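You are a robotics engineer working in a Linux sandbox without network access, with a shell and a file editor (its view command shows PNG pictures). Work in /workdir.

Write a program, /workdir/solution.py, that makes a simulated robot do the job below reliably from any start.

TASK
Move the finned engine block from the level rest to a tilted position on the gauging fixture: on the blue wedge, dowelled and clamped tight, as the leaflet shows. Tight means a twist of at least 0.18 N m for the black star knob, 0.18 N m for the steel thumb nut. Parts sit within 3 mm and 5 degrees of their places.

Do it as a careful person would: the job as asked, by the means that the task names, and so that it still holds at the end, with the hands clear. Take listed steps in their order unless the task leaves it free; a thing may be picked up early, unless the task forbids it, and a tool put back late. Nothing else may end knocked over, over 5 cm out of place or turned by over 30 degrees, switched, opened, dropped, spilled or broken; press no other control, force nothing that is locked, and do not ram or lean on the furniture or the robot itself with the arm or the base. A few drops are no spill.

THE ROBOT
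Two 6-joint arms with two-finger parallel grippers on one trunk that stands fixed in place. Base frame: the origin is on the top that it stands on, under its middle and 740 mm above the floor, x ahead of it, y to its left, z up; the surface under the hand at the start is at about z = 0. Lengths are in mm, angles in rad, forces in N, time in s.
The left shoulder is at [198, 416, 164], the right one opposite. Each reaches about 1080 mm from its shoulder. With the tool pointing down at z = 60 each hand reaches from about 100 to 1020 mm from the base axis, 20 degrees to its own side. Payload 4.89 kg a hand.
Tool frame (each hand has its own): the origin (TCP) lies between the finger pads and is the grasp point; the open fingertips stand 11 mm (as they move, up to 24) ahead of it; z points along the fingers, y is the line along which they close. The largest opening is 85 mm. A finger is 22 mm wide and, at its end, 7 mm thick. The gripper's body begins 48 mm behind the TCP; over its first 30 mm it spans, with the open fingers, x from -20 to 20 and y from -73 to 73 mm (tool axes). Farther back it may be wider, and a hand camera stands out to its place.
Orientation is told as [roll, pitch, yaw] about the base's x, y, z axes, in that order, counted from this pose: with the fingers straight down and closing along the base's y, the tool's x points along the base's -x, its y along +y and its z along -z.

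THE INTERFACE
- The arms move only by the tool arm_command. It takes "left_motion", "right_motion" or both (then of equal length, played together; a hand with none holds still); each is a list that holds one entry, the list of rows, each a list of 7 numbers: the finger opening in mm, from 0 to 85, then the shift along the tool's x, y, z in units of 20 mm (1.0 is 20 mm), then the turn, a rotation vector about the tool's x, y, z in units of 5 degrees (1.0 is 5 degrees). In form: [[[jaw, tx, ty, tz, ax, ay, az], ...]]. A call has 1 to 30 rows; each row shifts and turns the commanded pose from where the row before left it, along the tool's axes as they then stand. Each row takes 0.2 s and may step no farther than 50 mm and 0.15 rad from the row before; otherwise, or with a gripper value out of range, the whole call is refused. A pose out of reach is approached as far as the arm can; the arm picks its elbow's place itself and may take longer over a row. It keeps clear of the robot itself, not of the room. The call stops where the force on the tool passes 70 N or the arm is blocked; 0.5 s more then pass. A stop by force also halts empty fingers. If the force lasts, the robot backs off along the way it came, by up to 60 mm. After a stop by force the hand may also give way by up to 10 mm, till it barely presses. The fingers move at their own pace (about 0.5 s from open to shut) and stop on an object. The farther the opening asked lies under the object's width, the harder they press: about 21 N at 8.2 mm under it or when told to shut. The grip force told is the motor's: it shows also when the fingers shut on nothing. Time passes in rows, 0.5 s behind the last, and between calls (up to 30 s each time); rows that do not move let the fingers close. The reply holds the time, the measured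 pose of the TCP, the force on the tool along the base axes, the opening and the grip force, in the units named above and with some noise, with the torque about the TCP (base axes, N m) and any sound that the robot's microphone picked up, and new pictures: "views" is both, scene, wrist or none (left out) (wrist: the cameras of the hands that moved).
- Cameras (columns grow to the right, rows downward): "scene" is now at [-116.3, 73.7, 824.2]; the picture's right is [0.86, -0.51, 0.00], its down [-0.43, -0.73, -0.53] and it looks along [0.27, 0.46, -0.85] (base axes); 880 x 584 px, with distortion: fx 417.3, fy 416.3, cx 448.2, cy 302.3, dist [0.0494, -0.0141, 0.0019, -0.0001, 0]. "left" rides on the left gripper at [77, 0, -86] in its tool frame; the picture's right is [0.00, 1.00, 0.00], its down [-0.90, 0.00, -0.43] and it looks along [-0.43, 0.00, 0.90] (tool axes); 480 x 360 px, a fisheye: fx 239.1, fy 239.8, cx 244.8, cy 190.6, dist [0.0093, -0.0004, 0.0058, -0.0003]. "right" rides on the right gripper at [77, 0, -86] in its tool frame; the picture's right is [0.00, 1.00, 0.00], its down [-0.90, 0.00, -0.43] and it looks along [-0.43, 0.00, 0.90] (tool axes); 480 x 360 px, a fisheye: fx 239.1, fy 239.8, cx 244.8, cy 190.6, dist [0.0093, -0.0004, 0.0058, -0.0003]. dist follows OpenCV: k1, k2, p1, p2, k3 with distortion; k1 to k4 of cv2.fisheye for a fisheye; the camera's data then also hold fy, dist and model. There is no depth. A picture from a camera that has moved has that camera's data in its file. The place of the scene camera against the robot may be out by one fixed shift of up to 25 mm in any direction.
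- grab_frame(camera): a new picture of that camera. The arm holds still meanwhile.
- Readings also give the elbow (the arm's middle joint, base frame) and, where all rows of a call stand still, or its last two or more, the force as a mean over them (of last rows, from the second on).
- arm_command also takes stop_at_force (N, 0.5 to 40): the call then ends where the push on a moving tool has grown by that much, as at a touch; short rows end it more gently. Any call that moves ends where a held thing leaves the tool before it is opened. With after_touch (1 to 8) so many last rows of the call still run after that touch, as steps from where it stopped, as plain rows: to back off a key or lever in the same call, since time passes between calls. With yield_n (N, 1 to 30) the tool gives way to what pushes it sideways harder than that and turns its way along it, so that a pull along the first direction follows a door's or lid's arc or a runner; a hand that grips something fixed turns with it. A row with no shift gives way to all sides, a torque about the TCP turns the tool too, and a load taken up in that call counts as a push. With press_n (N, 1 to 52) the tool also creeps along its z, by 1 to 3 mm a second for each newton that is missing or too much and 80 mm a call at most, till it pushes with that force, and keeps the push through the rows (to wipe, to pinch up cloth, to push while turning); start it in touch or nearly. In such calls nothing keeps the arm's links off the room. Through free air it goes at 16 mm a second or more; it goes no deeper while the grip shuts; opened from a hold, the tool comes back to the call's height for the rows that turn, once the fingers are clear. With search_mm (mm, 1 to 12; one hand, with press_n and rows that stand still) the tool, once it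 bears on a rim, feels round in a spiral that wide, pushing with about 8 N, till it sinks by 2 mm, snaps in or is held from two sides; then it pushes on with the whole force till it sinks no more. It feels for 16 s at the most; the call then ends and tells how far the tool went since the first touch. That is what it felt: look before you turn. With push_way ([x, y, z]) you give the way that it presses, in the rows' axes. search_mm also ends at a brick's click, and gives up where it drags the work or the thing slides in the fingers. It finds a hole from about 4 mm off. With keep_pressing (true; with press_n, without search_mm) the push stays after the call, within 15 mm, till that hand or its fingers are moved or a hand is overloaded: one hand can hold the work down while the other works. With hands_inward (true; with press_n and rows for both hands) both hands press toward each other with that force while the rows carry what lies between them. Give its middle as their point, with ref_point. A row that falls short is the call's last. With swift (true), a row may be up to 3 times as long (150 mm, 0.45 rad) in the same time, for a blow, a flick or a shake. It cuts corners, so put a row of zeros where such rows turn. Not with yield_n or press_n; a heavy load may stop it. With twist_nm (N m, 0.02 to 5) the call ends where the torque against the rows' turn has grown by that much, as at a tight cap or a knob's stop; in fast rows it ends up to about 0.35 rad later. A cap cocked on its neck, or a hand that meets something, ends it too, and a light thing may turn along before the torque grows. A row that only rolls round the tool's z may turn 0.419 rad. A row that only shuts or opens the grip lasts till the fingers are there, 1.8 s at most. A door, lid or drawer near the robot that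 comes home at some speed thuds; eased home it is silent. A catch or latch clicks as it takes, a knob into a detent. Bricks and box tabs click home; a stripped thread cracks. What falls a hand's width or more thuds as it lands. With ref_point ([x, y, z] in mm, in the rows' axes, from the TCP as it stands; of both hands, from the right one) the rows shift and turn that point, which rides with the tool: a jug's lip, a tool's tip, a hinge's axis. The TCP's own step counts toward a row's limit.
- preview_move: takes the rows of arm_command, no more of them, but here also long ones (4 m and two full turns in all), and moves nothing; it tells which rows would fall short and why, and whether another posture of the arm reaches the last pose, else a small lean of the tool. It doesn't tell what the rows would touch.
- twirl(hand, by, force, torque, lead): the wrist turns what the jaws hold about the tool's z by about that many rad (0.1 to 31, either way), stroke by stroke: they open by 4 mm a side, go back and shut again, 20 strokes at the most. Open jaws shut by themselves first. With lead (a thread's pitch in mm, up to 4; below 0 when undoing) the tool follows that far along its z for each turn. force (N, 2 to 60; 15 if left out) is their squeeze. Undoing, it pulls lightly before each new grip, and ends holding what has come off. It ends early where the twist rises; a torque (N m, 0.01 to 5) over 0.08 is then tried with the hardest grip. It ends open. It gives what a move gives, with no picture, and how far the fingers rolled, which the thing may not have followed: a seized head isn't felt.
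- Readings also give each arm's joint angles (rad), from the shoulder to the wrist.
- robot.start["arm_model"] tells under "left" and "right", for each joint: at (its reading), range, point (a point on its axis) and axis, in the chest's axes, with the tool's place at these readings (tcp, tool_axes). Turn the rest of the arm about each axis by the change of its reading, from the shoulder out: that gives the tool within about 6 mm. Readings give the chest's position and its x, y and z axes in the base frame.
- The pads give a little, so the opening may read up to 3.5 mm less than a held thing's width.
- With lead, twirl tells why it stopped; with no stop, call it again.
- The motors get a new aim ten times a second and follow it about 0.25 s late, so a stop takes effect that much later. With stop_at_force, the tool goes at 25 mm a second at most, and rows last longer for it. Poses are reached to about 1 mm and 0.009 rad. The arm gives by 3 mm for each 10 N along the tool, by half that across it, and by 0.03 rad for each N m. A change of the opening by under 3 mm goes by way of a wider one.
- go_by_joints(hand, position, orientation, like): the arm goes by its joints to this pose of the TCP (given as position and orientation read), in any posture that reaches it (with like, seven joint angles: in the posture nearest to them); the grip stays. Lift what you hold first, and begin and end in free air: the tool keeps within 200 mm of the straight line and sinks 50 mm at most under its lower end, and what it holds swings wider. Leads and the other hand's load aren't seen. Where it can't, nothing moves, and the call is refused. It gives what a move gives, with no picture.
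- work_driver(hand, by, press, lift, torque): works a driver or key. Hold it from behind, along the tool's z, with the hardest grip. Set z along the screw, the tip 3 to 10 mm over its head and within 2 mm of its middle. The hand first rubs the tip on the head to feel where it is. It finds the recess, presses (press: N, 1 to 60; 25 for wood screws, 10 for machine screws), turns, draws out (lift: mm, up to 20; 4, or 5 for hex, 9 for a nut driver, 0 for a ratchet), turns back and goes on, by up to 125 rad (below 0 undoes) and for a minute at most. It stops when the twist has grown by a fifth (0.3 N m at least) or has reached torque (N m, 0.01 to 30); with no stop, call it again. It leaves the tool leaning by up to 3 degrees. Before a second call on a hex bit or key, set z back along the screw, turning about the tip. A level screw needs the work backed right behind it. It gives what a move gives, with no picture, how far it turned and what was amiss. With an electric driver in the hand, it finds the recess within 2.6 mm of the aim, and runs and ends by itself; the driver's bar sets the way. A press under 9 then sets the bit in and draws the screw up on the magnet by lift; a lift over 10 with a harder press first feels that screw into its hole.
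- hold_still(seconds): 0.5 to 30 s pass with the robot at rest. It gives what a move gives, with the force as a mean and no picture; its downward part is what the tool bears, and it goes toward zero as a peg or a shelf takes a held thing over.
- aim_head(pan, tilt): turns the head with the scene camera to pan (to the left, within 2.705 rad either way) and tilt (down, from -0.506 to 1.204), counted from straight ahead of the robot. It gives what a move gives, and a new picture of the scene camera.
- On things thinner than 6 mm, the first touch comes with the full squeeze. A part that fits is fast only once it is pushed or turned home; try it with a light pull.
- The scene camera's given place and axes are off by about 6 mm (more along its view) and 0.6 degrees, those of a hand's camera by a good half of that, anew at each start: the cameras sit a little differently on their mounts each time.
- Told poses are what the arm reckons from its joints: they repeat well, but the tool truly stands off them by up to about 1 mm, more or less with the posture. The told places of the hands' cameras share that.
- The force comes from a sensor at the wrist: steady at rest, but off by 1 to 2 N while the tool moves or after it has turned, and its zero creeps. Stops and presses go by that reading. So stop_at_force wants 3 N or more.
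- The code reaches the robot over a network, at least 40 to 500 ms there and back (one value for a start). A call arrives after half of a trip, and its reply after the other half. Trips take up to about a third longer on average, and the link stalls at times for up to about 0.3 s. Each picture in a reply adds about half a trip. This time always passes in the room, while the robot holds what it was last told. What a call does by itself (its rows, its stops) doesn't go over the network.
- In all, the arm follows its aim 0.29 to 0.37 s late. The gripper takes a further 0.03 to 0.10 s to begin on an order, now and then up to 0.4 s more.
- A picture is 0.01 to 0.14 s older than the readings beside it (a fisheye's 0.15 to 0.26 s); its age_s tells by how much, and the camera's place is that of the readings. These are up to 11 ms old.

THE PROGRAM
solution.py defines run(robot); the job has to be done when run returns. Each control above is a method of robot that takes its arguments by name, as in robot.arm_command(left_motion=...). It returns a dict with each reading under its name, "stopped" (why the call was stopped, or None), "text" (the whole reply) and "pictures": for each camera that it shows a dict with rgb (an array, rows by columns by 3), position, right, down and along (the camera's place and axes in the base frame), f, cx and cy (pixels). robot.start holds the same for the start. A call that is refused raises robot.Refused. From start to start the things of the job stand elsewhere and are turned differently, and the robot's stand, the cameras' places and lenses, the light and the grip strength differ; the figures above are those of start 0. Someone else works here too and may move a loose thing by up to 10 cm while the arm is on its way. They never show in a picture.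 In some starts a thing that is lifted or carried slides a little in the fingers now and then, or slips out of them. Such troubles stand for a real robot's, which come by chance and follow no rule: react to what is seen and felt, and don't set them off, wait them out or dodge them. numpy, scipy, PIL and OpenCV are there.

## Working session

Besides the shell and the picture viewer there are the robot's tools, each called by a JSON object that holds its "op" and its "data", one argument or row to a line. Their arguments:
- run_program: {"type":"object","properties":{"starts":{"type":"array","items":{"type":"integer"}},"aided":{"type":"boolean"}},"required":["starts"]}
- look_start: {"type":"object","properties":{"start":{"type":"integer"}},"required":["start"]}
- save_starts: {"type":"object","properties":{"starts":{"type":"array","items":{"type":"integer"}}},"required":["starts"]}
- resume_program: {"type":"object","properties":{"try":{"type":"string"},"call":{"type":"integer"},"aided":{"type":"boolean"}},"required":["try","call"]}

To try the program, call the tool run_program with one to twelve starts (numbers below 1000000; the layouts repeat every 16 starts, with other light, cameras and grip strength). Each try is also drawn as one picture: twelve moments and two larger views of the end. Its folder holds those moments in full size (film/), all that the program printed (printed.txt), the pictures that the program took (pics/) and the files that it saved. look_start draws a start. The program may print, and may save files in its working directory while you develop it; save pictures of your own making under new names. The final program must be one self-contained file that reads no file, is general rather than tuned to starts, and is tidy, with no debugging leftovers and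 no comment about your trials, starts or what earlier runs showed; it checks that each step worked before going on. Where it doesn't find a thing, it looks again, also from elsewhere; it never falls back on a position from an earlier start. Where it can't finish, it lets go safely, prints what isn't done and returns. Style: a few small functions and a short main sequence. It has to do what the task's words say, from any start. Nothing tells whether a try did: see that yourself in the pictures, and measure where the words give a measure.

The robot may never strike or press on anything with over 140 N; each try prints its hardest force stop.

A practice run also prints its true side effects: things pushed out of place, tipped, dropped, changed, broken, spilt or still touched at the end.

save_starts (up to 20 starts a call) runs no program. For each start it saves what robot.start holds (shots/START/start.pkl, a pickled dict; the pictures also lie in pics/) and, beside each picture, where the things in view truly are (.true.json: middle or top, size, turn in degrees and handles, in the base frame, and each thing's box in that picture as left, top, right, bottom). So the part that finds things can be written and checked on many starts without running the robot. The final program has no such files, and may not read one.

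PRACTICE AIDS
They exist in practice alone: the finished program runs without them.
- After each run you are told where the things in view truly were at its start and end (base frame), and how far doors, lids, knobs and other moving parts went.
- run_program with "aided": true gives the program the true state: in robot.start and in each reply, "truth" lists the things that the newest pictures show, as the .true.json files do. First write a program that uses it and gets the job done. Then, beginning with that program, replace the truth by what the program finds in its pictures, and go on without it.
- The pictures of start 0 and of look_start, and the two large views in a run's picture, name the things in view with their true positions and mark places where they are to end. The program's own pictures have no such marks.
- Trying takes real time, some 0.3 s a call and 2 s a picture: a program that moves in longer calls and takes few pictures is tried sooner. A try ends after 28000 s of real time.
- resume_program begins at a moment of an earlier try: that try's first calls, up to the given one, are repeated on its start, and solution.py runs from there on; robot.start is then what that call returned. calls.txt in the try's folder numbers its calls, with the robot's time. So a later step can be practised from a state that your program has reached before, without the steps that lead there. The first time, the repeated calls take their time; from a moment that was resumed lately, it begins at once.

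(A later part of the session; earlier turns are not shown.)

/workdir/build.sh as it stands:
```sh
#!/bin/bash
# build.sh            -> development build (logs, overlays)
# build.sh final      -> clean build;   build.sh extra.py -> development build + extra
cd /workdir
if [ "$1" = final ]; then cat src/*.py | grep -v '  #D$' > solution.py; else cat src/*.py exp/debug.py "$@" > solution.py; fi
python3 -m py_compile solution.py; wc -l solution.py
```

```bash
cd /workdir; cat src/g_skills.py
```

```text
# ---------------------------------------------------------------- taking and leaving parts

SPREAD, BACK_OFF, HOVER = 16, 50, 15


@dataclass
class Place:
    """Poses in which a part may be left, and how far it is slid into them against `up`."""
    poses: np.ndarray
    up: np.ndarray
    sink: float
    is_seat: bool = False


def seat_for(bench, part):
    seat = bench.seat(part)
    return Place(seat @ np.array(part.kind.turns), seat[:3, 2], part.kind.sink, True)


def rests_for(bench, part):
    """Roomy places on the bare bench: for the part standing upright, then lying so that it can be stood up."""
    points, things = CELLS[50::10, ::10].reshape(-1, 3), bench.things(part)
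    gaps = np.min([shape.distance(put(inv(pose), points + 8 * UP), 100) for shape, pose in things], 0)
    merits = np.minimum(gaps, FROM_FEET[50::10, ::10].ravel() - 50) - 0.1 * norm(points - bench.fixture.pose[:3, 3], axis=1)
    places = []
    for rest, turns in zip(part.kind.rests, ([EYE], HALF_TURN)):
        poses = np.array([frame(*point) @ yaw @ rest @ turn
                          for point in points[np.argsort(-merits)[:3]] for yaw in ROUND[::2] for turn in turns])
        good = room_gap(carried(poses, part.kind.shape.balls(EYE)), things) > 20
        if len(turns) > 1:
            onward = np.array([turn @ grip for turn in turns for cost, grip in part.kind.grips if cost < 9])
            good &= np.isfinite(roominess(bench.left, part.kind, poses[:, None] @ onward, things, 50 * UP)).any(1)
        places.append(Place(poses[good], UP, 20))
    return places


def roominess(hand, kind, tools, things, lift):
    """How good each of an array of tool poses is to take or leave a part in; -inf where there is no room."""
    poses, wide = tools.reshape(-1, 4, 4), kind.width + SPREAD
    scores = -0.3 * abs(np.nan_to_num(joints_for(poses)[:, 5]))
    for moved, opening in ((poses, kind.width), (poses, wide), (poses @ frame(z=-BACK_OFF), wide), (shifted(poses, lift), kind.width)):
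        left = np.isfinite(scores)
        room = hand.leeway(moved[left], opening, things)
        scores[left] += np.where(room > 1, np.minimum(room, 12) / 4, -np.inf)
    return scores.reshape(tools.shape[:-2])


def way_out(bench, part):
    """How a part is lifted clear: along its seat's axis if it is on that, else straight up."""
    seat = bench.seat(part)
    offset = (inv(seat) @ part.pose)[:3]
    on_axis = norm(offset[:2, 3]) < 8 and abs(offset[2, 2]) > 0.95
    return seat[:3, 2] * max(part.kind.sink + HOVER - offset[2, 3], 20) if on_axis else 50 * UP


def choose_grip(bench, part, places):
    """A grip by which the part can be taken, and left at the first place that allows it; and the part's turn for it."""
    kind, things = part.kind, bench.things(part)
    costs, grips = map(np.array, zip(*kind.grips))
    turned = part.pose @ np.array(kind.turns)
    taking = roominess(bench.left, kind, turned[:, None] @ grips, things, way_out(bench, part)) - costs
    usable = np.isfinite(taking).any(0)
    for place in places:
        leaving = roominess(bench.left, kind, place.poses[:, None] @ grips[usable], things, place.up * (place.sink + HOVER))
        scores = taking[:, usable] + leaving.max(0, initial=-np.inf)
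        if np.isfinite(scores).any():
            turn, grip = np.unravel_index(scores.argmax(), scores.shape)
            log("grip", kind.name, "seat" if place.is_seat else "rest", "%.1f take %.1f cost %.1f" % (scores.max(), taking[:, usable][turn, grip], costs[usable][grip]), usable.sum())  #D
            return grips[usable][grip], turned[turn]
    raise Trouble(f"there is no room to take the {kind.name}")


def take(bench, part, grip, pose):
    """Look once more from just before the part, close the fingers on it and lift it."""
    hand, kind, lift = bench.left, part.kind, way_out(bench, part)
    hand.set_jaw(kind.width + SPREAD)
    bench.travel(hand, pose @ grip @ frame(z=-BACK_OFF))
    view = bench.view()
    before = pose  #D
    pose, share = kind.measure(pose, [view], (2, 2, 0.2, 0.1, 0.1, 1), bench.things(part))
    log("take", kind.name, "%.2f" % share, numbers(inv(before) @ pose), now(hand))  #D
    show("take", [view], kind, pose)  #D
    if share < 0.3:
        raise Trouble(f"the {kind.name} has been moved")
    tool = pose @ grip
    if not (hand.slide(tool, stop_at_force=10) and hand.slide(tool)):
        raise Trouble(f"the hand met something on its way to the {kind.name}")
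    hand.set_jaw(0)
    log("  shut", numbers(inv(tool) @ hand.tcp), now(hand))  #D
    if abs(hand.opening - kind.width) > 5:
        hand.set_jaw(kind.width + SPREAD)
        raise Trouble(f"the fingers missed the {kind.name}")
    part.pose, part.held = None, inv(grip @ frame(*numbers(inv(tool) @ hand.tcp) * [1, 0, 1, 0, 1, 0]))
    if not hand.slide(shifted(hand.tcp, lift), 8):
        raise Trouble(f"the {kind.name} did not come along: {hand.stopped}")


def check_hold(bench, part, view):
    """Measure how the part lies in the fingers, where it may have sunk or swung; tells whether it was seen there."""
    hand, kind = bench.left, part.kind
    if not hand.holds():
        raise Trouble(f"the {kind.name} has slipped out of the fingers")
    x, _, z = -UP @ hand.tcp[:3, :3]
    pads = hand.tcp @ frame(z=fingertip(kind.width) - 11, ry=np.degrees(np.arctan2(x, z)))
    results = []
    for sunk, swung in ((0, 0), (5, 0), (10, 0), (0, 12), (0, -12), (5, 12), (5, -12)):
        guess = pads @ frame(z=sunk, ry=swung) @ inv(pads) @ hand.tcp @ part.held
        pose, share = kind.measure(guess, [view], (0.6, 0.3, 3, 1, 5, 4), bench.things(), pivot=pads)
        results.append((share - 0.12 * bool(sunk or swung), pose))
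    share, pose = max(results, key=lambda one: one[0])
    log("  hold", np.array([one[0] for one in results]), numbers(inv(pads) @ pose @ inv(hand.tcp @ part.held) @ pads), now(hand))  #D
    show("hold", [view], kind, pose)  #D
    if share > 0.3:
        part.held = inv(hand.tcp) @ pose
    return share > 0.3


def choose_goal(bench, part, places):
    """The first place that the part can be left at as it is held, and a roomy pose there that needs little turning."""
    hand = bench.left
    for place in places:
        tools = place.poses @ inv(part.held)
        scores = roominess(hand, part.kind, tools, bench.things(), place.up * (place.sink + HOVER))
        scores += [2 * is_near(hand.tcp, shifted(tool, place.up * (place.sink + HOVER))) for tool in tools]
        if np.isfinite(scores).any():
            return place, place.poses[scores.argmax()]
    raise Trouble(f"there is no room to leave the {part.kind.name}")


def is_near(pose, other):
    step = numbers(inv(pose) @ other)
    return norm(step[:3]) < 10 and norm(step[3:]) < 5


def lower(hand, part, place, goal):
    """Slide the held part down into its place, feeling for the hole if need be; tells whether it got there."""
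    tool, thread = goal @ inv(part.held), part.kind.thread * place.is_seat

    def height():
        return (hand.tcp - tool)[:3, 3] @ place.up - thread

    for _ in range(2):
        hand.slide(shifted(tool, place.up * (place.sink + 4)), stop_at_force=8)
    log("  over", numbers(inv(goal) @ hand.tcp @ part.held), now(hand))  #D
    hand.slide(shifted(tool, place.up * (thread - (4 if place.is_seat else 15))), 4, stop_at_force=5)
    log("  touch %.1f" % height(), numbers(inv(goal) @ hand.tcp @ part.held), now(hand))  #D
    if place.is_seat and hand.holds():
        hand.press(place.up, 6)
        log("  press %.1f" % height(), numbers(inv(goal) @ hand.tcp @ part.held), now(hand))  #D
        if height() > 1.5:
            hand.press(place.up, 10, search_mm=4)
            log("  search %.1f" % height(), numbers(inv(goal) @ hand.tcp @ part.held), now(hand), said(hand))  #D
    return hand.holds() and (abs(height()) < 2.5 or not place.is_seat)


def leave(bench, part, places):
    """Carry the held part to the first of the places that will take it, and let go of it there."""
    hand, kind, misses = bench.left, part.kind, 0
    for _ in range(12):
        view = bench.view()
        sure = check_hold(bench, part, view) and misses < 3
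        place, goal = choose_goal(bench, part, [place for place in places if sure or not place.is_seat])
        hover = shifted(goal @ inv(part.held), place.up * (place.sink + HOVER))
        if not is_near(hand.tcp, hover):
            bench.travel(hand, hover, kind.shape.balls(part.held))
            continue
        if place.is_seat:
            others = [*bench.things(bench.fixture), (kind.shape, hand.tcp @ part.held)]
            seen, share = fit(FIXTURE.shape, bench.fixture.pose, [view], (0.7, 0.7, 0.3, 0.03, 0.03, 0.1), others, frame(*goal[:3, 3]), (3, 2, 1.5))
            log("  local %.2f" % share, numbers(inv(goal) @ seen @ inv(bench.fixture.pose) @ goal))  #D
            goal = seen @ inv(bench.fixture.pose) @ goal
        if lower(hand, part, place, goal):
            part.pose, part.held = hand.tcp @ part.held, None
            part.guesses = [goal @ frame(z=kind.thread * place.is_seat)]
            hand.set_jaw(kind.width + SPREAD - 4)
            hand.slide(hand.tcp @ frame(z=-BACK_OFF))
            return
        misses += 1
        hand.slide(hover, 8)
    raise Trouble(f"the {kind.name} could not be put down")


def move(bench, part, places):
    take(bench, part, *choose_grip(bench, part, places))
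    leave(bench, part, places)


def let_go(bench):
    """Set down what is held, open the fingers and draw back."""
    for part in bench.job:
        if part.held is not None and bench.left.holds():
            try:
                return leave(bench, part, rests_for(bench, part))
            except Trouble:
                if bench.left.holds():
                    bench.left.slide(shifted(bench.left.tcp, -bench.left.tcp[2, 3] * UP), 10, stop_at_force=5)
        part.held = None
    for hand in (bench.left, bench.right):
        if hand.jaw == 0:
            hand.set_jaw(hand.opening + SPREAD - 4)
        backs = np.array([hand.tcp @ frame(z=-BACK_OFF), shifted(hand.tcp, BACK_OFF * UP)])
        room = hand.leeway(backs, hand.opening, bench.things())
        if hand.tcp[2, 3] < 250 and room.max() > 0:
            hand.slide(backs[np.argmax(room > 0)], stop_at_force=15)


# ---------------------------------------------------------------- tightening

FINGER_ROOM = 11


class Turner:
    """A hand set along a stud, with the run of yaws over which it has room to turn the part on it clockwise."""

    def __init__(self, hand, kind, seat, things):
        self.hand, self.wide, self.base = hand, kind.width + FINGER_ROOM, seat @ frame(z=kind.finger_height + fingertip(kind.width))
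        choices, turns = [], np.arange(0, 720, 5)
        for self.offset in (0, 6):
            self.first = 0
            poses = np.array([self.at(turn) for turn in turns])
            free = np.min([hand.leeway(poses, opening, things) for opening in (kind.width, self.wide)], 0) > 1
            entry = np.min([hand.leeway(poses @ frame(z=-back), self.wide, things) for back in (15, 30, BACK_OFF)], 0)
            for start in range(72):
                count = int(np.cumprod(free[start:start + 35]).sum())
                if count and entry[start:start + count].max() > 1:
                    way_in = entry[start:start + count].argmax()
                    roll = abs(joints_for(hand.mirrored(poses[start + count // 2]))[5])
                    choices.append((5 * count - self.offset - roll, self.offset, turns[start], 5 * (count - 1), 5 * way_in))
        _, self.offset, self.first, self.span, self.entry = max(choices, default=(0, 0, 0, 0, 0))

    def at(self, turn, down=0):
        return self.base @ frame(z=-down, rz=-self.first - turn) @ DOWN @ frame(self.offset)

    def open_and_roll(self, turn):
        self.hand.set_jaw(self.wide)
        start = (numbers(inv(self.at(0)) @ self.hand.tcp)[5] + 90) % 360 - 90
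        self.hand.play([self.at(step) for step in np.linspace(start, turn, int(abs(turn - start) / 8) + 2)])
        self.hand.slide(self.at(turn))

    def centre(self):
        """Shutting on the part draws the hand toward its middle."""
        for turn in (min(self.span, 90), 0):
            self.open_and_roll(turn)
            self.hand.set_jaw(0)
            aim = self.at(turn)
            log("  centre %.2f" % (inv(aim) @ self.hand.tcp)[1, 3], now(self.hand))  #D
            if not self.hand.holds():
                raise Trouble("the fingers shut on nothing at the stud")
            self.base = shifted(self.base, aim[:3, 1] * (inv(aim) @ self.hand.tcp)[1, 3])
        self.open_and_roll(0)

    def stroke(self):
        """Shut, turn, open and roll back in one call; tells whether the part turned freely."""
        turns = np.linspace(0, self.span, int(self.span / 23) + 2)
        forth = [self.at(turn, turn / 200) for turn in (*turns, self.span)]
        back = [self.at(turn) for turn in turns[::-1]]
        jaws = [0] * len(forth) + [self.wide] * len(back)
        free = self.hand.play(forth + back, jaws, self.at(0), twist_nm=0.17, swift=True)
        log("  stroke %.2f" % self.hand.twist(self.base), numbers(inv(self.at(0)) @ self.hand.tcp), now(self.hand))  #D
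        return free

    def proof(self):
        """Turn on in small steps, till the twist is ample or the fingers have slipped past a corner; the most twist met."""
        self.open_and_roll(0)
        idle, most = self.hand.twist(self.base), 0
        self.hand.set_jaw(0)
        twists = []  #D
        for turn in range(0, 36, 3):
            self.hand.play([self.at(turn + 3)], start=self.at(turn))
            most = max(most, self.hand.twist(self.base) - idle)
            twists.append(self.hand.twist(self.base))  #D
            if most > 0.33:
                break
        log("  proof %.2f" % idle, np.array(twists), now(self.hand))  #D
        self.open_and_roll(0)
        return most


def tighten(bench, part):
    """Screw the part down and prove its twist; tells whether it is tight."""
    kind, seat = part.kind, bench.seat(part)
    turner = Turner(bench.left, kind, seat, bench.things(part))
    if turner.span < 100:
        bench.park(bench.left)
        turner = max(turner, Turner(bench.right, kind, seat, bench.things(part)), key=lambda one: one.span)
    hand, tight = turner.hand, False
    log("tighten", kind.name, hand.side, turner.offset, turner.first, turner.span, turner.entry)  #D
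    if turner.span < 40:
        raise Trouble(f"there is no room to turn the {kind.name}")
    hand.set_jaw(turner.wide)
    bench.travel(hand, turner.at(turner.entry, -BACK_OFF))
    if not hand.slide(turner.at(turner.entry), stop_at_force=10):
        raise Trouble(f"the hand met something on its way to the {kind.name}")
    turner.centre()
    for _ in range(int(12 * 360 / turner.span)):
        if not turner.stroke():
            twist = turner.proof()
            tight = twist > 0.33 or (twist > 0.21 and turner.proof() > 0.21)
            if tight:
                break
    turner.open_and_roll(turner.entry)
    hand.slide(turner.at(turner.entry, -BACK_OFF))
    part.guesses = [seat @ frame(z=z) for z in (0, kind.thread / 2)]
    if hand is bench.right:
        bench.park(hand)
    return tight
```

```bash
cd /workdir; ./build.sh
```

```text
1469 solution.py
```

{"op": "run_program", "data": {
  "starts": [2]
}}

```text
start 2: the program ran to its end; ended at 1255 s after 609 calls; force stops 0; side effects: none; picture: runs/035_start2/film.png
truly, at the start (base frame, mm): blue tilt wedge middle [260.0, 187.0, 50.0], turned -90.0 degrees; steel dowel middle [163.0, 714.0, 18.0], turned -36.0 degrees; steel dowel middle [195.0, 674.0, 18.0], turned 22.0 degrees; finned engine block middle [384.0, 658.0, 39.0], turned 87.0 degrees; brass clamp disc middle [205.0, 791.0, 8.0], turned 100.0 degrees; steel thumb nut middle [193.0, 894.0, 9.0], turned -135.0 degrees; black star knob middle [504.0, 749.0, 13.0], turned 162.0 degrees; hinge pin middle [385.0, -63.0, 47.0], turned -90.0 degrees; dowel holder middle [330.0, 840.0, 8.0], turned -90.0 degrees; nylon washer middle [320.0, -37.0, 21.0], turned -90.0 degrees; hinge pin middle [385.0, -167.0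, 47.0], turned -90.0 degrees; nylon washer middle [320.0, -89.0, 21.0], turned -90.0 degrees; red locking cap middle [320.0, -141.0, 18.0], turned 0.0 degrees; peg board middle [320.0, -115.0, 13.0], turned -90.0 degrees; flanged bush middle [255.0, -37.0, 18.0], turned -90.0 degrees; red tilt wedge middle [365.0, 194.0, 58.0], turned -90.0 degrees
truly, at the end (base frame, mm): blue tilt wedge middle [285.0, 462.0, 66.0], turned -90.0 degrees; steel dowel middle [285.0, 524.0, 79.0], turned -34.0 degrees; finned engine block middle [285.0, 476.0, 97.0], turned 90.0 degrees; brass clamp disc middle [285.0, 462.0, 136.0], turned 71.0 degrees; steel thumb nut middle [285.0, 400.0, 33.0], turned 111.0 degrees; black star knob middle [196.0, 566.0, 16.0], turned 18.0 degrees; dowel holder middle [330.0, 840.0, 8.0], turned -90.0 degrees; leaflet middle [546.0, 481.0, 133.0], turned -96.0 degrees; red tilt wedge middle [365.0, 194.0, 58.0], turned -90.0 degrees
Looking again, as the star knob is not where it was expected.
Looking again, as the star knob is not where it was expected.
Looking again, as the star knob is not where it was expected.
Looking again, as there is no room to take the star knob.
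Looking again, as there is no room to take the star knob.
Looking again, as the fingers missed the star knob.
Looking again, as the fingers missed the star knob.
Looking again, as the fingers missed the star knob.
Looking again, as there is no room to take the star knob.
Looking again, as the star knob is not where it was expected.
Stopped, as the star knob would not go into its place. Not done: star knob
```

```bash
cd /workdir; cut -c1-190 runs/035_start2/log.txt | grep -v '  stroke' | head -190
```

```text
  travel left 29 [ 320. -200.  310.    0.   25.    0.]
  travel left 36 [430.   0. 310.   0.  10.   0.]
  travel left 6 [280. 120. 310.   0.  25.   0.]
  travel left 7 [380. 300. 310.   0.  10.   0.]
  travel left 26 [380. 500. 310.   0.  10.   0.]
  travel left 9 [260. 740. 310.   0.  25.   0.]
  travel left 6 [450. 720. 310.   0.  10.   0.]
  travel left 8 [400. 950. 310.   0.  10.   0.]
  travel left 7 [190. 930. 310.   0.  25.   0.]
  travel left 17 [ 303.14  477.91  143.41   -3.09   13.93 -114.51]
  travel left 7 [303.14 477.91 143.41   2.74  12.37 -64.75]
  travel left 24 [303.14 477.91 143.41  12.37   2.74  64.75]
  travel left 7 [303.14 477.91 143.41  13.93  -3.09 114.51]
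fixture 0.78 [286.18 558.41   0.37  -0.11  -0.1  -90.12] mount [ 3.44  3.08  0.8   0.14 -0.13 -0.11] 13
  found blue wedge 0.86 2 [260.3 202.4  69.8 -90.2   0. ]
  found red wedge 0.92 2 [365.2 202.   67.2 -90.1   0. ]
  found clamp disc 0.89 3 [206.3 789.9   6.7  -0.    0. ]
  found engine block 0.82 5 [385.3 655.8  38.5  87.    0. ]
  found dowel holder 0.85 1 [331.7 838.2   7.7  90.    0. ]
  found thumb nut 0.82 3 [194.4 891.9   8.6   0.    0. ]
  found star knob 0.69 3 [506.1 745.8  11.5  20.3   7.8]
  found dowel 0.87 2 [164.5 712.4  17.9  -0.    0. ]
  found dowel 0.87 2 [196.6 672.3  18.   -0.    0. ]
  travel left 23 [260.33 202.41 199.8    0.     0.   -50.  ]
  travel left 14 [260.33 202.41 199.8    0.     0.    50.  ]
inspect blue wedge 0.77 [260.2 202.9  70.  -90.1   0. ] seat [273.83 -25.3  -16.27   0.01   0.12   0.06] c34 t104 r127 F[-0.3  0.5  1.9] jaw 85.2  
grip blue wedge seat 22.5 take 10.6 cost 1.2 8
  travel left 8 [281.95 171.95 162.14  19.79  19.79   3.43]
take blue wedge 0.92 [ 0.58  0.83 -0.02  0.    0.01 -0.25] c37 t108 r133 F[-0.2 -0.1 -1.1] jaw 24.0  
  shut [-0.73  0.18 -0.47 -0.34 -0.2   0.17] c40 t113 r138 F[0.  0.1 1.1] jaw 8.0  
  hold [0.8  0.73 0.72 0.16 0.34 0.2  0.3 ] [ 0.79 -0.05 -1.95 -0.06 -1.25 -0.12] c42 t116 r142 F[ 0.2  0.4 -6.1] jaw 8.0  
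  travel left 11 [292.54 462.83 168.07  19.63  20.85   3.4 ]
  hold [0.77 0.68 0.68 0.06 0.23 0.06 0.22] [-0.14 -0.1   2.39  0.92  0.82 -0.86] c44 t119 r149 F[ 0.1 -0.1 -6. ] jaw 8.0  
  local 0.77 [-0.28 -0.23 -0.27  0.    0.   -0.  ]
  over [-0.35 -0.16 25.22  0.05  0.15  0.13] c46 t122 r152 F[ 0.  -0.3 -6. ] jaw 8.0  
  touch 0.3 [-0.13  0.56  0.24  0.07 -0.01 -0.39] c47 t124 r154 F[-0.4  0.  -5.8] jaw 8.0 stopped in row 8 (left hand): the force on the tool changed by as much as was asked; the c 
  press 0.2 [ 0.08  0.76  0.14  0.07 -0.01 -0.33] c48 t126 r156 F[-1.8  0.3  0.5] jaw 8.0  
  travel left 8 [285.99 450.05 212.87  11.23   5.24 -49.81]
  travel left 14 [285.99 450.05 212.87  11.23  -5.24  49.81]
inspect blue wedge 0.79 [285.4 476.8  85.6 -90.6   0.1] seat [ 0.04  0.01 -0.27  0.01  0.01 -0.45] c55 t136 r169 F[-0.5 -0.3  3. ] jaw 84.8  
FITTED blue wedge c55 t136 r169 F[-0.5 -0.3  3. ] jaw 84.8  
  travel left 18 [211.04 891.85  86.87  -5.24  11.23 -49.81]
  travel left 14 [211.04 891.85  86.87   5.24  11.23  49.81]
inspect thumb nut 0.64 [194.4 892.7   9.3  -0.    0. ] seat [-494.1   -92.46  -23.5     0.11    0.1    90.12] c59 t146 r179 F[-0.1  0.3  2.3] jaw 84.8  
grip thumb nut seat 20.6 take 11.5 cost 0.3 11
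  travel left 2 [202.67 900.95  80.23  -3.93   9.48  44.88]
take thumb nut 0.62 [-0.01 -0.29 -0.01  0.   -0.    0.  ] c62 t149 r183 F[0.3 0.4 2.6] jaw 44.9  
  shut [-0.64  0.6   0.48 -0.52 -0.03  0.02] c65 t154 r189 F[-0.1  0.3 -0.1] jaw 29.9  
  hold [0.75 0.61 0.67 0.63 0.62 0.4  0.55] [ 0.2  -0.13  1.51  0.09 -2.83 -0.  ] c67 t156 r193 F[-0.4  0.3 -1.3] jaw 29.9  
  travel left 31 [289.04 395.55  84.43   4.99  12.05 -44.94]
  hold [0.64 0.45 0.23 0.32 0.4  0.34 0.28] [-0.14  0.06 -2.01 -0.02 -1.   -0.  ] c70 t165 r205 F[ 0.4 -0.8 -4.2] jaw 29.9  
  local 0.62 [ 0.08  0.12 -0.33 -0.   -0.    0.  ]
  over [ 0.03  0.08 16.66 -0.19 -0.01 -0.14] c72 t167 r208 F[-0.1 -0.1 -0.7] jaw 29.9  
  touch -0.3 [-0.75 -0.61  7.67 -0.19  0.1  -0.14] c73 t169 r210 F[ 0.1 -0.4  0.6] jaw 29.9 stopped in row 4 (left hand): the force on the tool changed by as much as was asked; the c 
  press -0.3 [-0.7  -0.64  7.68 -0.24  0.27 -0.13] c74 t170 r212 F[-4.7  1.4  8. ] jaw 29.9  
  travel left 3 [285.1  398.58 121.24   0.     0.   -50.  ]
  travel left 18 [285.1  398.58 121.24   0.     0.    50.  ]
inspect thumb nut 0.57 [286.2 398.8  40.9 -45.2   0.4] seat [-0.29  0.3   7.05 -0.34  0.15 44.87] c81 t181 r225 F[0.1 0.2 4.6] jaw 85.2  
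  travel left 18 [ 25.86 225.53 571.19  -0.     0.   -57.3 ]
tighten thumb nut right 6 105 150 120
  travel right 28 [281.6  394.42 102.59  -0.12   0.06  44.88]
  centre 0.71 c89 t202 r244 F[-1.7  1.2  0.8] jaw 29.6  
  centre -1.43 c93 t209 r249 F[1.7 3.4 1.5] jaw 29.6  
  proof -0.01 [0.07 0.02 0.22 0.34] c119 t291 r344 F[-0.2 -2.1 -0.3] jaw 29.2  
  travel right 28 [  25.86 -225.53  571.19    0.      0.     57.3 ]
  travel left 18 [286.2  398.79 120.94   0.     0.   -50.  ]
  travel left 18 [286.2  398.79 120.94   0.     0.    50.  ]
inspect thumb nut 0.70 [286.2 399.2  33.6 -90.1   0.1] seat [-0.69  0.31 -0.34 -0.    0.   -0.  ] c131 t318 r367 F[0.2 0.5 4.9] jaw 85.2  
FITTED thumb nut c131 t318 r367 F[0.2 0.5 4.9] jaw 85.2  
  travel left 19 [181.1  712.38  96.19  -5.24  11.23 -49.81]
  travel left 14 [181.1  712.38  96.19   5.24  11.23  49.81]
inspect dowel 0.92 [165.1 712.5  18.    0.    0. ] seat [-150.79 -121.45 -121.02  -15.6   -15.59   89.14] c135 t328 r375 F[-0.5  0.6  4.2] jaw 85.2  
grip dowel seat 21.6 take 10.6 cost 1.2 15
  travel left 3 [180.45 727.9   94.84  -7.85  18.96  44.53]
take dowel 0.84 [ 0.45  0.56 -0.   -0.   -0.   -0.  ] c138 t332 r380 F[0.2 0.9 3.1] jaw 28.1  
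  shut [-0.15 -0.1   0.22  0.04  0.23  0.18] c141 t337 r383 F[0.  0.1 0.7] jaw 12.1  
  hold [0.65 0.35 0.36 0.33 0.16 0.24 0.33] [ 0.04 -0.01  0.22  0.03 -0.15  0.  ] c143 t339 r387 F[0.3 0.2 0. ] jaw 12.1  
  travel left 17 [289.48 507.06 134.07  10.71  11.37  47.1 ]
  hold [0.7  0.34 0.58 0.64 0.49 0.71 0.52] [-0.75 -0.01  1.15 -0.1   6.46 -0.02] c145 t344 r394 F[-0.2 -0.7  0.9] jaw 12.1  
  travel left 1 [288.01 505.15 135.18  13.23   5.25  46.34]
  hold [0.72 0.33 0.43 0.41 0.59 0.45 0.38] [ 0.01 -0.05  0.24  0.34 -4.08  0.09] c147 t345 r398 F[-0.9 -1.1  0.8] jaw 12.1  
  local 0.81 [ 0.15  0.28 -0.38 -0.01 -0.02 -0.07]
  over [-0.15 -0.02 16.25  0.    0.25  0.03] c149 t348 r401 F[-0.1  0.  -0.5] jaw 12.1  
  touch -1.7 [ 0.34  0.52 -1.7   0.01 -0.23  0.03] c150 t350 r404 F[-0.2  0.1  0.8] jaw 12.1 stopped in row 6 (left hand): the force on the tool changed by as much as was asked; the c 
  press -1.9 [ 0.87  0.55 -1.85  0.07 -0.05  0.03] c151 t351 r406 F[-1.4 -2.7  6.7] jaw 12.1  
  travel left 14 [286.26 525.12 157.86   0.     0.   -50.  ]
  travel left 20 [286.26 525.12 157.86   0.     0.    50.  ]
inspect dowel 0.77 [286.5 522.4  79.4  43.1  19.9] seat [  0.79   0.3    0.2   -0.13   0.34 134.93] c158 t365 r420 F[0.4 0.2 0.1] jaw 84.8  
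FITTED dowel c158 t365 r420 F[0.4 0.2 0.1] jaw 84.8  
  travel left 14 [213.2  672.25  96.21  -5.24  11.23 -49.81]
  travel left 14 [213.2  672.25  96.21   5.24  11.23  49.81]
inspect dowel 0.82 [197.  672.5  18.1  -0.    0. ] seat [-191.24  -89.46 -107.36  -15.6   -15.58   89.14] c162 t374 r430 F[ 0.4  0.2 -0.5] jaw 84.8  
grip dowel seat 22.1 take 11.5 cost 0.3 15
  travel left 2 [202.48 682.06  96.44  -5.24   9.07  59.84]
take dowel 0.78 [ 0.4   0.12  0.   -0.   -0.    0.  ] c165 t377 r435 F[0.9 0.6 0.2] jaw 28.1  
  shut [-0.45  0.23 -0.38  0.04  0.14 -0.21] c168 t382 r438 F[-0.5  0.5  0.1] jaw 12.1  
  hold [ 0.7   0.47  0.33  0.14  0.25  0.08 -0.  ] [-0.03 -0.02 -0.3   0.12 -0.22  0.  ] c170 t385 r442 F[ 0.   0.3 -0.6] jaw 12.1  
  travel left 25 [287.36 428.38 104.89  23.52  19.65 -57.86]
  hold [0.64 0.29 0.37 0.52 0.32 0.44 0.11] [-0.34  0.04 -1.41 -0.18  0.73  0.06] c172 t391 r451 F[ 0.2 -1.1 -5.2] jaw 12.1  
  local 0.82 [-0.05  0.21 -0.3  -0.04  0.02  0.12]
  over [-0.11 -0.23 15.91  0.11 -0.05  0.05] c174 t394 r454 F[ 0.   0.1 -0.2] jaw 12.1  
  touch 13.1 [-0.37  0.68 13.14  0.23  0.    0.02] c175 t395 r455 F[0.3 0.1 0.2] jaw 12.1 stopped in row 3 (left hand): the force on the tool changed by as much as was asked; the c 
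  press 10.5 [-0.29 -0.48 10.47 -0.23  0.12  0.08] c176 t396 r457 F[-4.1 -1.2  3.7] jaw 12.1  
  search -3.4 [ 1.12 -1.5  -3.4   2.4  -0.37 -2.12] c177 t415 r485 F[9.1 1.3 5.3] jaw 11.6   left joints allow a turn about the tool's z of: [1.745, -4.189] the left tool went since the firs
  hold [0.34 0.21 0.28 0.2  0.15 0.08 0.09] [-0.33 -0.04 -1.6   0.19  0.15 -0.06] c179 t416 r490 F[-0.1  0.4 -0.9] jaw 12.1  
  local 0.79 [ 0.03 -0.09 -0.26 -0.04  0.01  0.1 ]
  over [-0.16  0.44 16.14  0.06  0.14 -0.07] c181 t419 r492 F[ 0.1 -0.2 -0.5] jaw 11.6  
  touch -1.4 [-0.2  -0.6  -1.46 -0.05 -0.26  0.02] c182 t421 r495 F[-0.2 -0.5  0.7] jaw 11.6 stopped in row 6 (left hand): the force on the tool changed by as much as was asked; the c 
  press -1.5 [-0.27 -0.65 -1.55 -0.08 -0.13  0.11] c183 t422 r497 F[-1.3 -0.6  3.7] jaw 11.6  
  travel left 3 [308.22 427.3  124.36   8.47  23.28 -49.25]
  travel left 18 [285.21 433.67 129.53  11.23  -5.24  49.81]
inspect dowel 0.80 [285.6 447.9  52.8 -58.5  19.9] seat [ 1.85 -0.35  0.43 -0.13  0.03 30.1 ] c190 t433 r511 F[0.  0.2 5.7] jaw 85.2  
FITTED dowel c190 t433 r511 F[0.  0.2 5.7] jaw 85.2  
  travel left 14 [385.25 655.77 168.54   0.     0.   -50.  ]
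  travel left 14 [385.25 655.77 168.54   0.     0.    50.  ]
inspect engine block 0.84 [385.4 656.3  38.9  87.3   0. ] seat [-137.41   99.03 -114.05  -30.63   -0.7   174.75] c194 t442 r522 F[-0.1  0.7  5. ] jaw 85.2  
grip engine block seat 23.3 take 11.5 cost 0.3 22
  travel left 6 [385.94 666.58 112.65  -7.62   8.01  87.01]
take engine block 0.86 [ 0.54  0.3  -0.01 -0.    0.03 -0.05] c197 t447 r527 F[0.  1.7 6.1] jaw 72.4  
  shut [ 0.37  0.11  0.68  0.01 -0.08 -0.  ] c200 t453 r533 F[-0.9 -1.5  1. ] jaw 55.9  
  hold [0.82 0.7  0.37 0.12 0.3  0.08 0.2 ] [ 0.17 -0.7  -0.09 -0.14  0.06 -0.27] c202 t455 r537 F[ 0.  -0.3 -4.3] jaw 55.9  
  travel left 17 [285.23 429.46 227.68   7.8   -7.91  89.33]
  hold [0.83 0.57 0.22 0.28 0.37 0.2  0.26] [-0.23  0.01  0.19 -0.02  0.13  0.2 ] c204 t460 r545 F[-0.7 -1.1 -2.9] jaw 55.9  
  local 0.69 [ 0.25  0.01 -0.18 -0.   -0.   -0.01]
  over [ -0.08  -0.41 103.58  -0.02   0.06   0.13] c206 t462 r549 F[-0.1  0.7 -4. ] jaw 55.9  
  touch -0.5 [ 1.37 -0.19 -0.46  0.02 -0.06  0.24] c207 t469 r557 F[-0.3  0.  -2.4] jaw 55.9 stopped in row 27 (left hand): the force on the tool changed by as much as was asked; the  
  press -0.5 [ 1.21 -0.29 -0.49  0.02 -0.11  0.24] c208 t470 r558 F[-0.6 -2.4  3.5] jaw 55.9  
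  travel left 19 [286.31 449.8  224.21  11.23   5.24 -49.81]
  travel left 14 [286.31 449.8  224.21  11.23  -5.24  49.81]
inspect engine block 0.76 [286.3 474.6  96.7  89.9  19.9] seat [   0.79    0.36   -0.27   -0.12    0.13 -179.99] c215 t483 r572 F[ 0.5 -0.1 -1.3] jaw 85.2  
FITTED engine block c215 t483 r572 F[ 0.5 -0.1 -1.3] jaw 85.2  
  travel left 14 [229.3  766.93  79.77   8.47  23.28 -49.25]
  travel left 14 [229.3  766.93  79.77  23.28   8.47  49.25]
inspect clamp disc 0.94 [206.6 790.1   7.1  -0.    0. ] seat [-262.74  -80.04 -232.59  -15.6   -15.58   89.14] c219 t492 r581 F[-0.1 -0.2 -2. ] jaw 85.2  
grip clamp disc seat 19.4 take 10.5 cost 1.2 10
  travel left 5 [226.25 801.38  77.31  -5.23  19.54  29.69]
take clamp disc 0.92 [ 0.4   0.4  -0.02  0.    0.    0.  ] c222 t496 r586 F[ 0.6  0.9 -3.8] jaw 65.3  
  shut [-0.37  0.    0.3   0.04 -0.17  0.36] c225 t502 r591 F[0.2 0.2 0.3] jaw 49.1  
  hold [0.75 0.73 0.51 0.49 0.53 0.44 0.52] [-0.31 -0.28  1.1   0.34 -3.68  0.  ] c227 t504 r596 F[ 0.2  0.2 -2.4] jaw 49.1  
  travel left 23 [292.11 439.28 197.5   19.95  23.25   4.01]
  hold [0.71 0.6  0.52 0.6  0.56 0.63 0.55] [-0.2  -0.1   2.23  0.22 -0.84 -0.01] c229 t510 r606 F[-0.2 -0.8 -3.1] jaw 49.1  
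  local 0.76 [ 0.13  0.23 -0.34 -0.    0.03  0.09]
  over [-0.7  -0.07 29.9   0.23  0.28  0.15] c231 t513 r609 F[-0.1  0.2 -2.1] jaw 49.1  
  touch -1.7 [ 0.72  0.23 -1.74  0.03  0.07 -0.16] c232 t516 r613 F[ 0.8 -0.6 -2.5] jaw 48.8 stopped in row 9 (left hand): the force on the tool changed by as much as was asked; the c 
  press -2.3 [ 1.1  -0.07 -2.3  -0.13  0.11 -0.17] c233 t517 r616 F[ 1.1 -5.3  2.7] jaw 48.8  
  travel left 9 [287.24 445.66 211.98  11.23   5.24 -49.81]
  travel left 14 [287.24 445.66 211.98  11.23  -5.24  49.81]
inspect clamp disc 0.84 [286.1 460.5 135.6   0.3  19.9] seat [ 0.9  -0.02 -0.23 -0.83  0.79 90.09] c240 t528 r629 F[-0.2 -0.2  3.2] jaw 85.2  
FITTED clamp disc c240 t528 r629 F[-0.2 -0.2  3.2] jaw 85.2  
  travel left 14 [506.12 745.79  91.45   0.     0.   -50.  ]
  travel left 24 [506.12 745.79  91.45   0.     0.    70.  ]
inspect star knob 0.52 [506.4 747.1  11.1  20.3   7.8] seat [-221.93  221.68 -235.1   -15.38  -21.57  109.9 ] c244 t538 r640 F[0.5 0.7 3.6] jaw 85.2  
grip star knob seat 23.9 take 11.9 cost 0.0 11
  travel left 2 [496.85 748.91  82.79  -5.59  -5.98  64.98]
take star knob 0.47 [-1.08  1.01  0.16  0.   -0.02 -0.  ] c247 t543 r646 F[0.6 0.  3.5] jaw 53.2  
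  shut [-0.65  0.17 -0.87  0.11  0.35  0.08] c250 t549 r651 F[-0.1 -0.6  2.7] jaw 40.0  
  hold [0.36 0.28 0.14 0.24 0.24 0.1  0.3 ] [ 0.11  0.05  0.85 -0.04 -4.43 -0.  ] c252 t551 r655 F[-0.2  0.  -0.4] jaw 40.0  
  travel left 18 [287.68 437.24 203.79  19.08   2.09  15.54]
  hold [0.5  0.38 0.26 0.4  0.32 0.29 0.38] [ 0.14 -0.2   0.37 -0.43 -4.44 -0.04] c254 t556 r662 F[-0.4 -0.4 -1.9] jaw 40.0  
  local 0.83 [-0.44  0.02 -0.18 -0.01 -0.02 -0.06]
  over [ 0.26  0.17 15.55 -0.15 -0.06  0.12] c256 t559 r665 F[ 0.6 -0.2 -0.3] jaw 40.0  
  touch -0.1 [ 0.32  0.05  7.92 -0.22 -0.2   0.06] c257 t560 r667 F[ 0.  -0.7  0.3] jaw 40.0 stopped in row 3 (left hand): the force on the tool changed by as much as was asked; the c 
  press -0.2 [ 0.39  0.06  7.83 -0.09 -0.16  0.15] c258 t562 r669 F[ 0.2 -1.2  4.3] jaw 40.0  
  travel left 9 [285.85 434.85 241.6   11.23   5.24 -49.81]
  travel left 14 [285.85 434.85 241.6   11.23  -5.24  49.81]
inspect star knob 0.25 [284.6 446.5 163.4  12.8  19.9] seat [  4.68  -0.46   9.46   2.37  -3.78 104.9 ] c265 t573 r682 F[ 0.1 -0.1  1.5] jaw 85.2  
TROUBLE the star knob is not where it was expected c265 t573 r682 F[ 0.1 -0.1  1.5] jaw 85.2  
  travel left 22 [210.   980.   310.     5.45  24.6   24.6 ]
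  travel left 7 [ 420.   1000.    310.      2.18    9.84   24.94]
  travel left 7 [470.   770.   310.     2.18   9.84  24.94]
  travel left 6 [280.   790.   310.     5.45  24.6   24.6 ]
  travel left 9 [400.   550.   310.     2.18   9.84  24.94]
  travel left 6 [400.   350.   310.     2.18   9.84  24.94]
  travel left 6 [300.   170.   310.     5.45  24.6   24.6 ]
  travel left 6 [450.    50.   310.     2.18   9.84  24.94]
  travel left 7 [ 340.   -150.    310.      5.45   24.6    24.6 ]
  found red wedge 0.91 2 [365.2 201.8  67.3 -90.    0. ]
  found dowel holder 0.89 1 [331.4 837.8   7.5  89.9   0. ]
  found star knob 0.61 3 [153.7 337.4  17.8 105.   68. ]
  travel left 17 [176.66 314.42  90.85   8.47  23.28 -49.25]
  travel left 14 [186.9  304.18  82.48  34.9   12.7   48.3 ]
inspect star knob 0.37 [150.8 341.1  13.7  40.    0. ] seat [ 159.48 -134.88  -94.74  -22.51  -10.48  128.55] c288 t619 r739 F[-0.5 -0.3 -0.6] jaw 85.2  
grip star knob seat 19.0 take 7.0 cost 4.9 5
  travel left 12 [186.35 316.28  76.02  12.21  38.73 -33.55]
take star knob 0.41 [ 0.63  1.18  0.    0.    0.   -0.  ] c291 t625 r746 F[ 0.3  0.7 -5.5] jaw 53.2  
  shut [ 0.06  0.17  0.34  0.11 -0.07  0.01] c294 t631 r750 F[0.1 0.5 0. ] jaw 38.8  
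  hold [0.3  0.3  0.25 0.14 0.17 0.23 0.31] [ 0.5  -0.15  5.56 -0.98 -8.55 -0.1 ] c296 t633 r754 F[-0.1  0.5 -1.1] jaw 38.8  
  travel left 12 [299.11 432.51 206.32  24.05  50.47  -6.14]
  hold [0.4  0.32 0.3  0.32 0.2  0.25 0.25] [-0.01 -0.22 -0.29  0.07  0.42 -0.01] c298 t638 r761 F[-0.1  0.3  0.5] jaw 38.8  
  local 0.74 [-0.01 -0.63  0.09 -0.01  0.    0.02]
```

View /workdir/runs/035_start2/film.png

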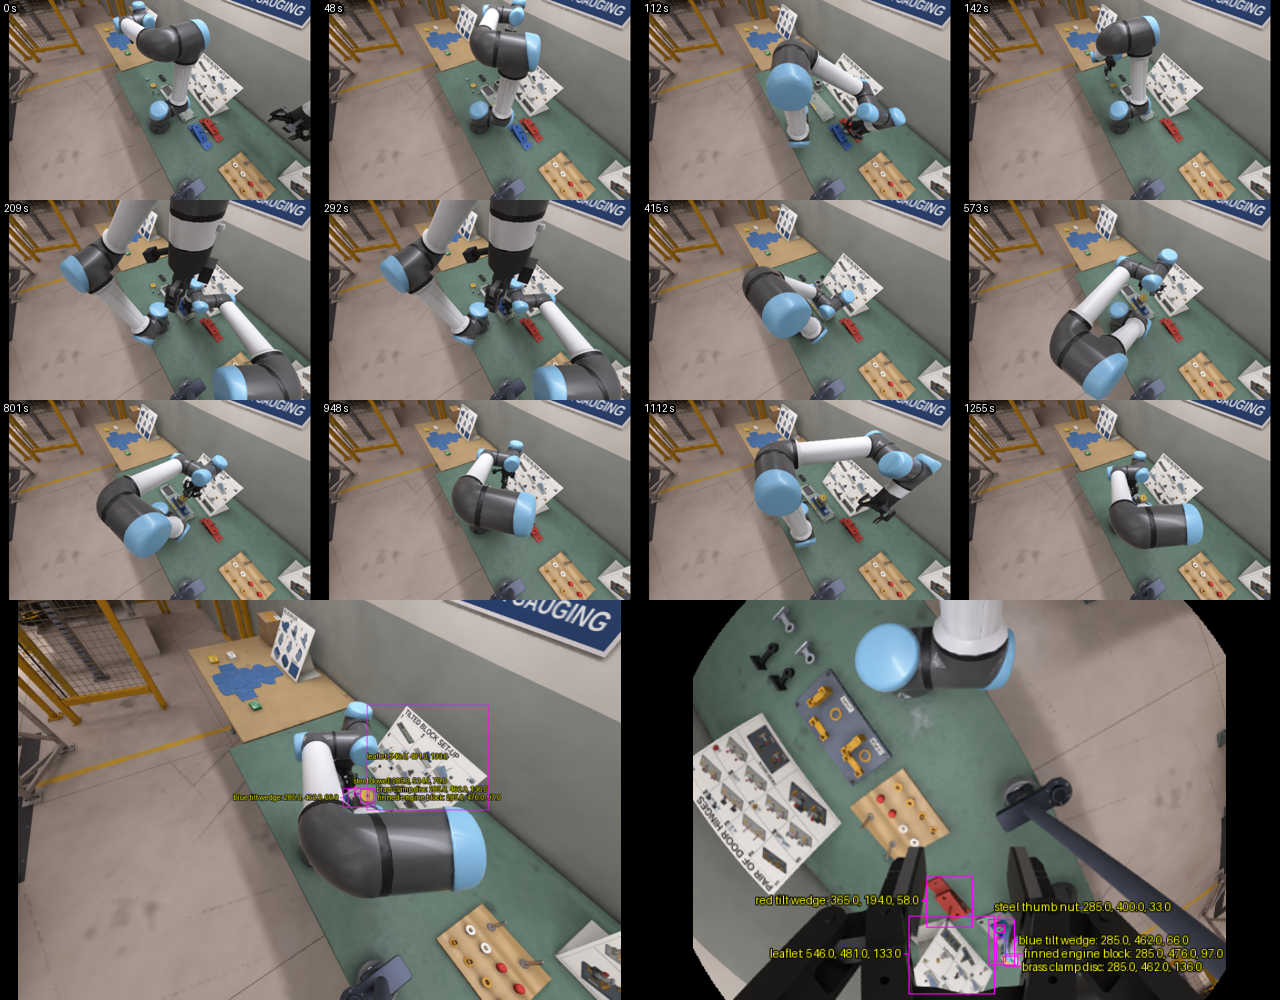

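```bash
cd /workdir; ls runs/035_start2/ | grep knob | head -12; f=$(ls runs/035_start2/*knob*.jpg | head -7); python3 - <<'E'
import cv2,glob,numpy as np
fs=sorted(glob.glob('/workdir/runs/035_start2/*knob*.jpg'))[:8]
out=[]
for f in fs:
    im=cv2.imread(f); m=(im[...,0]>150)&(im[...,2]>150)&(im[...,1]<110)
    ys,xs=np.nonzero(m); cx,cy=(int(np.median(xs)),int(np.median(ys))) if len(xs) else (480,360)
    im=cv2.copyMakeBorder(im,150,150,150,150,0)
    out.append(cv2.resize(im[cy+30:cy+270,cx+30:cx+270],None,fx=1.6,fy=1.6,interpolation=cv2.INTER_CUBIC))
cv2.imwrite('/workdir/pics/m.png',np.vstack([np.hstack(out[:4]),np.hstack(out[4:8])]))
E
```

```text
v047_inspect_knob.jpg
v048_inspect_knob.jpg
v049_take_knob.jpg
v050_hold_knob.jpg
v051_hold_knob.jpg
v052_inspect_knob.jpg
v053_inspect_knob.jpg
v054_inspect_knob.jpg
v055_inspect_knob.jpg
v056_take_knob.jpg
v057_hold_knob.jpg
v058_hold_knob.jpg
```

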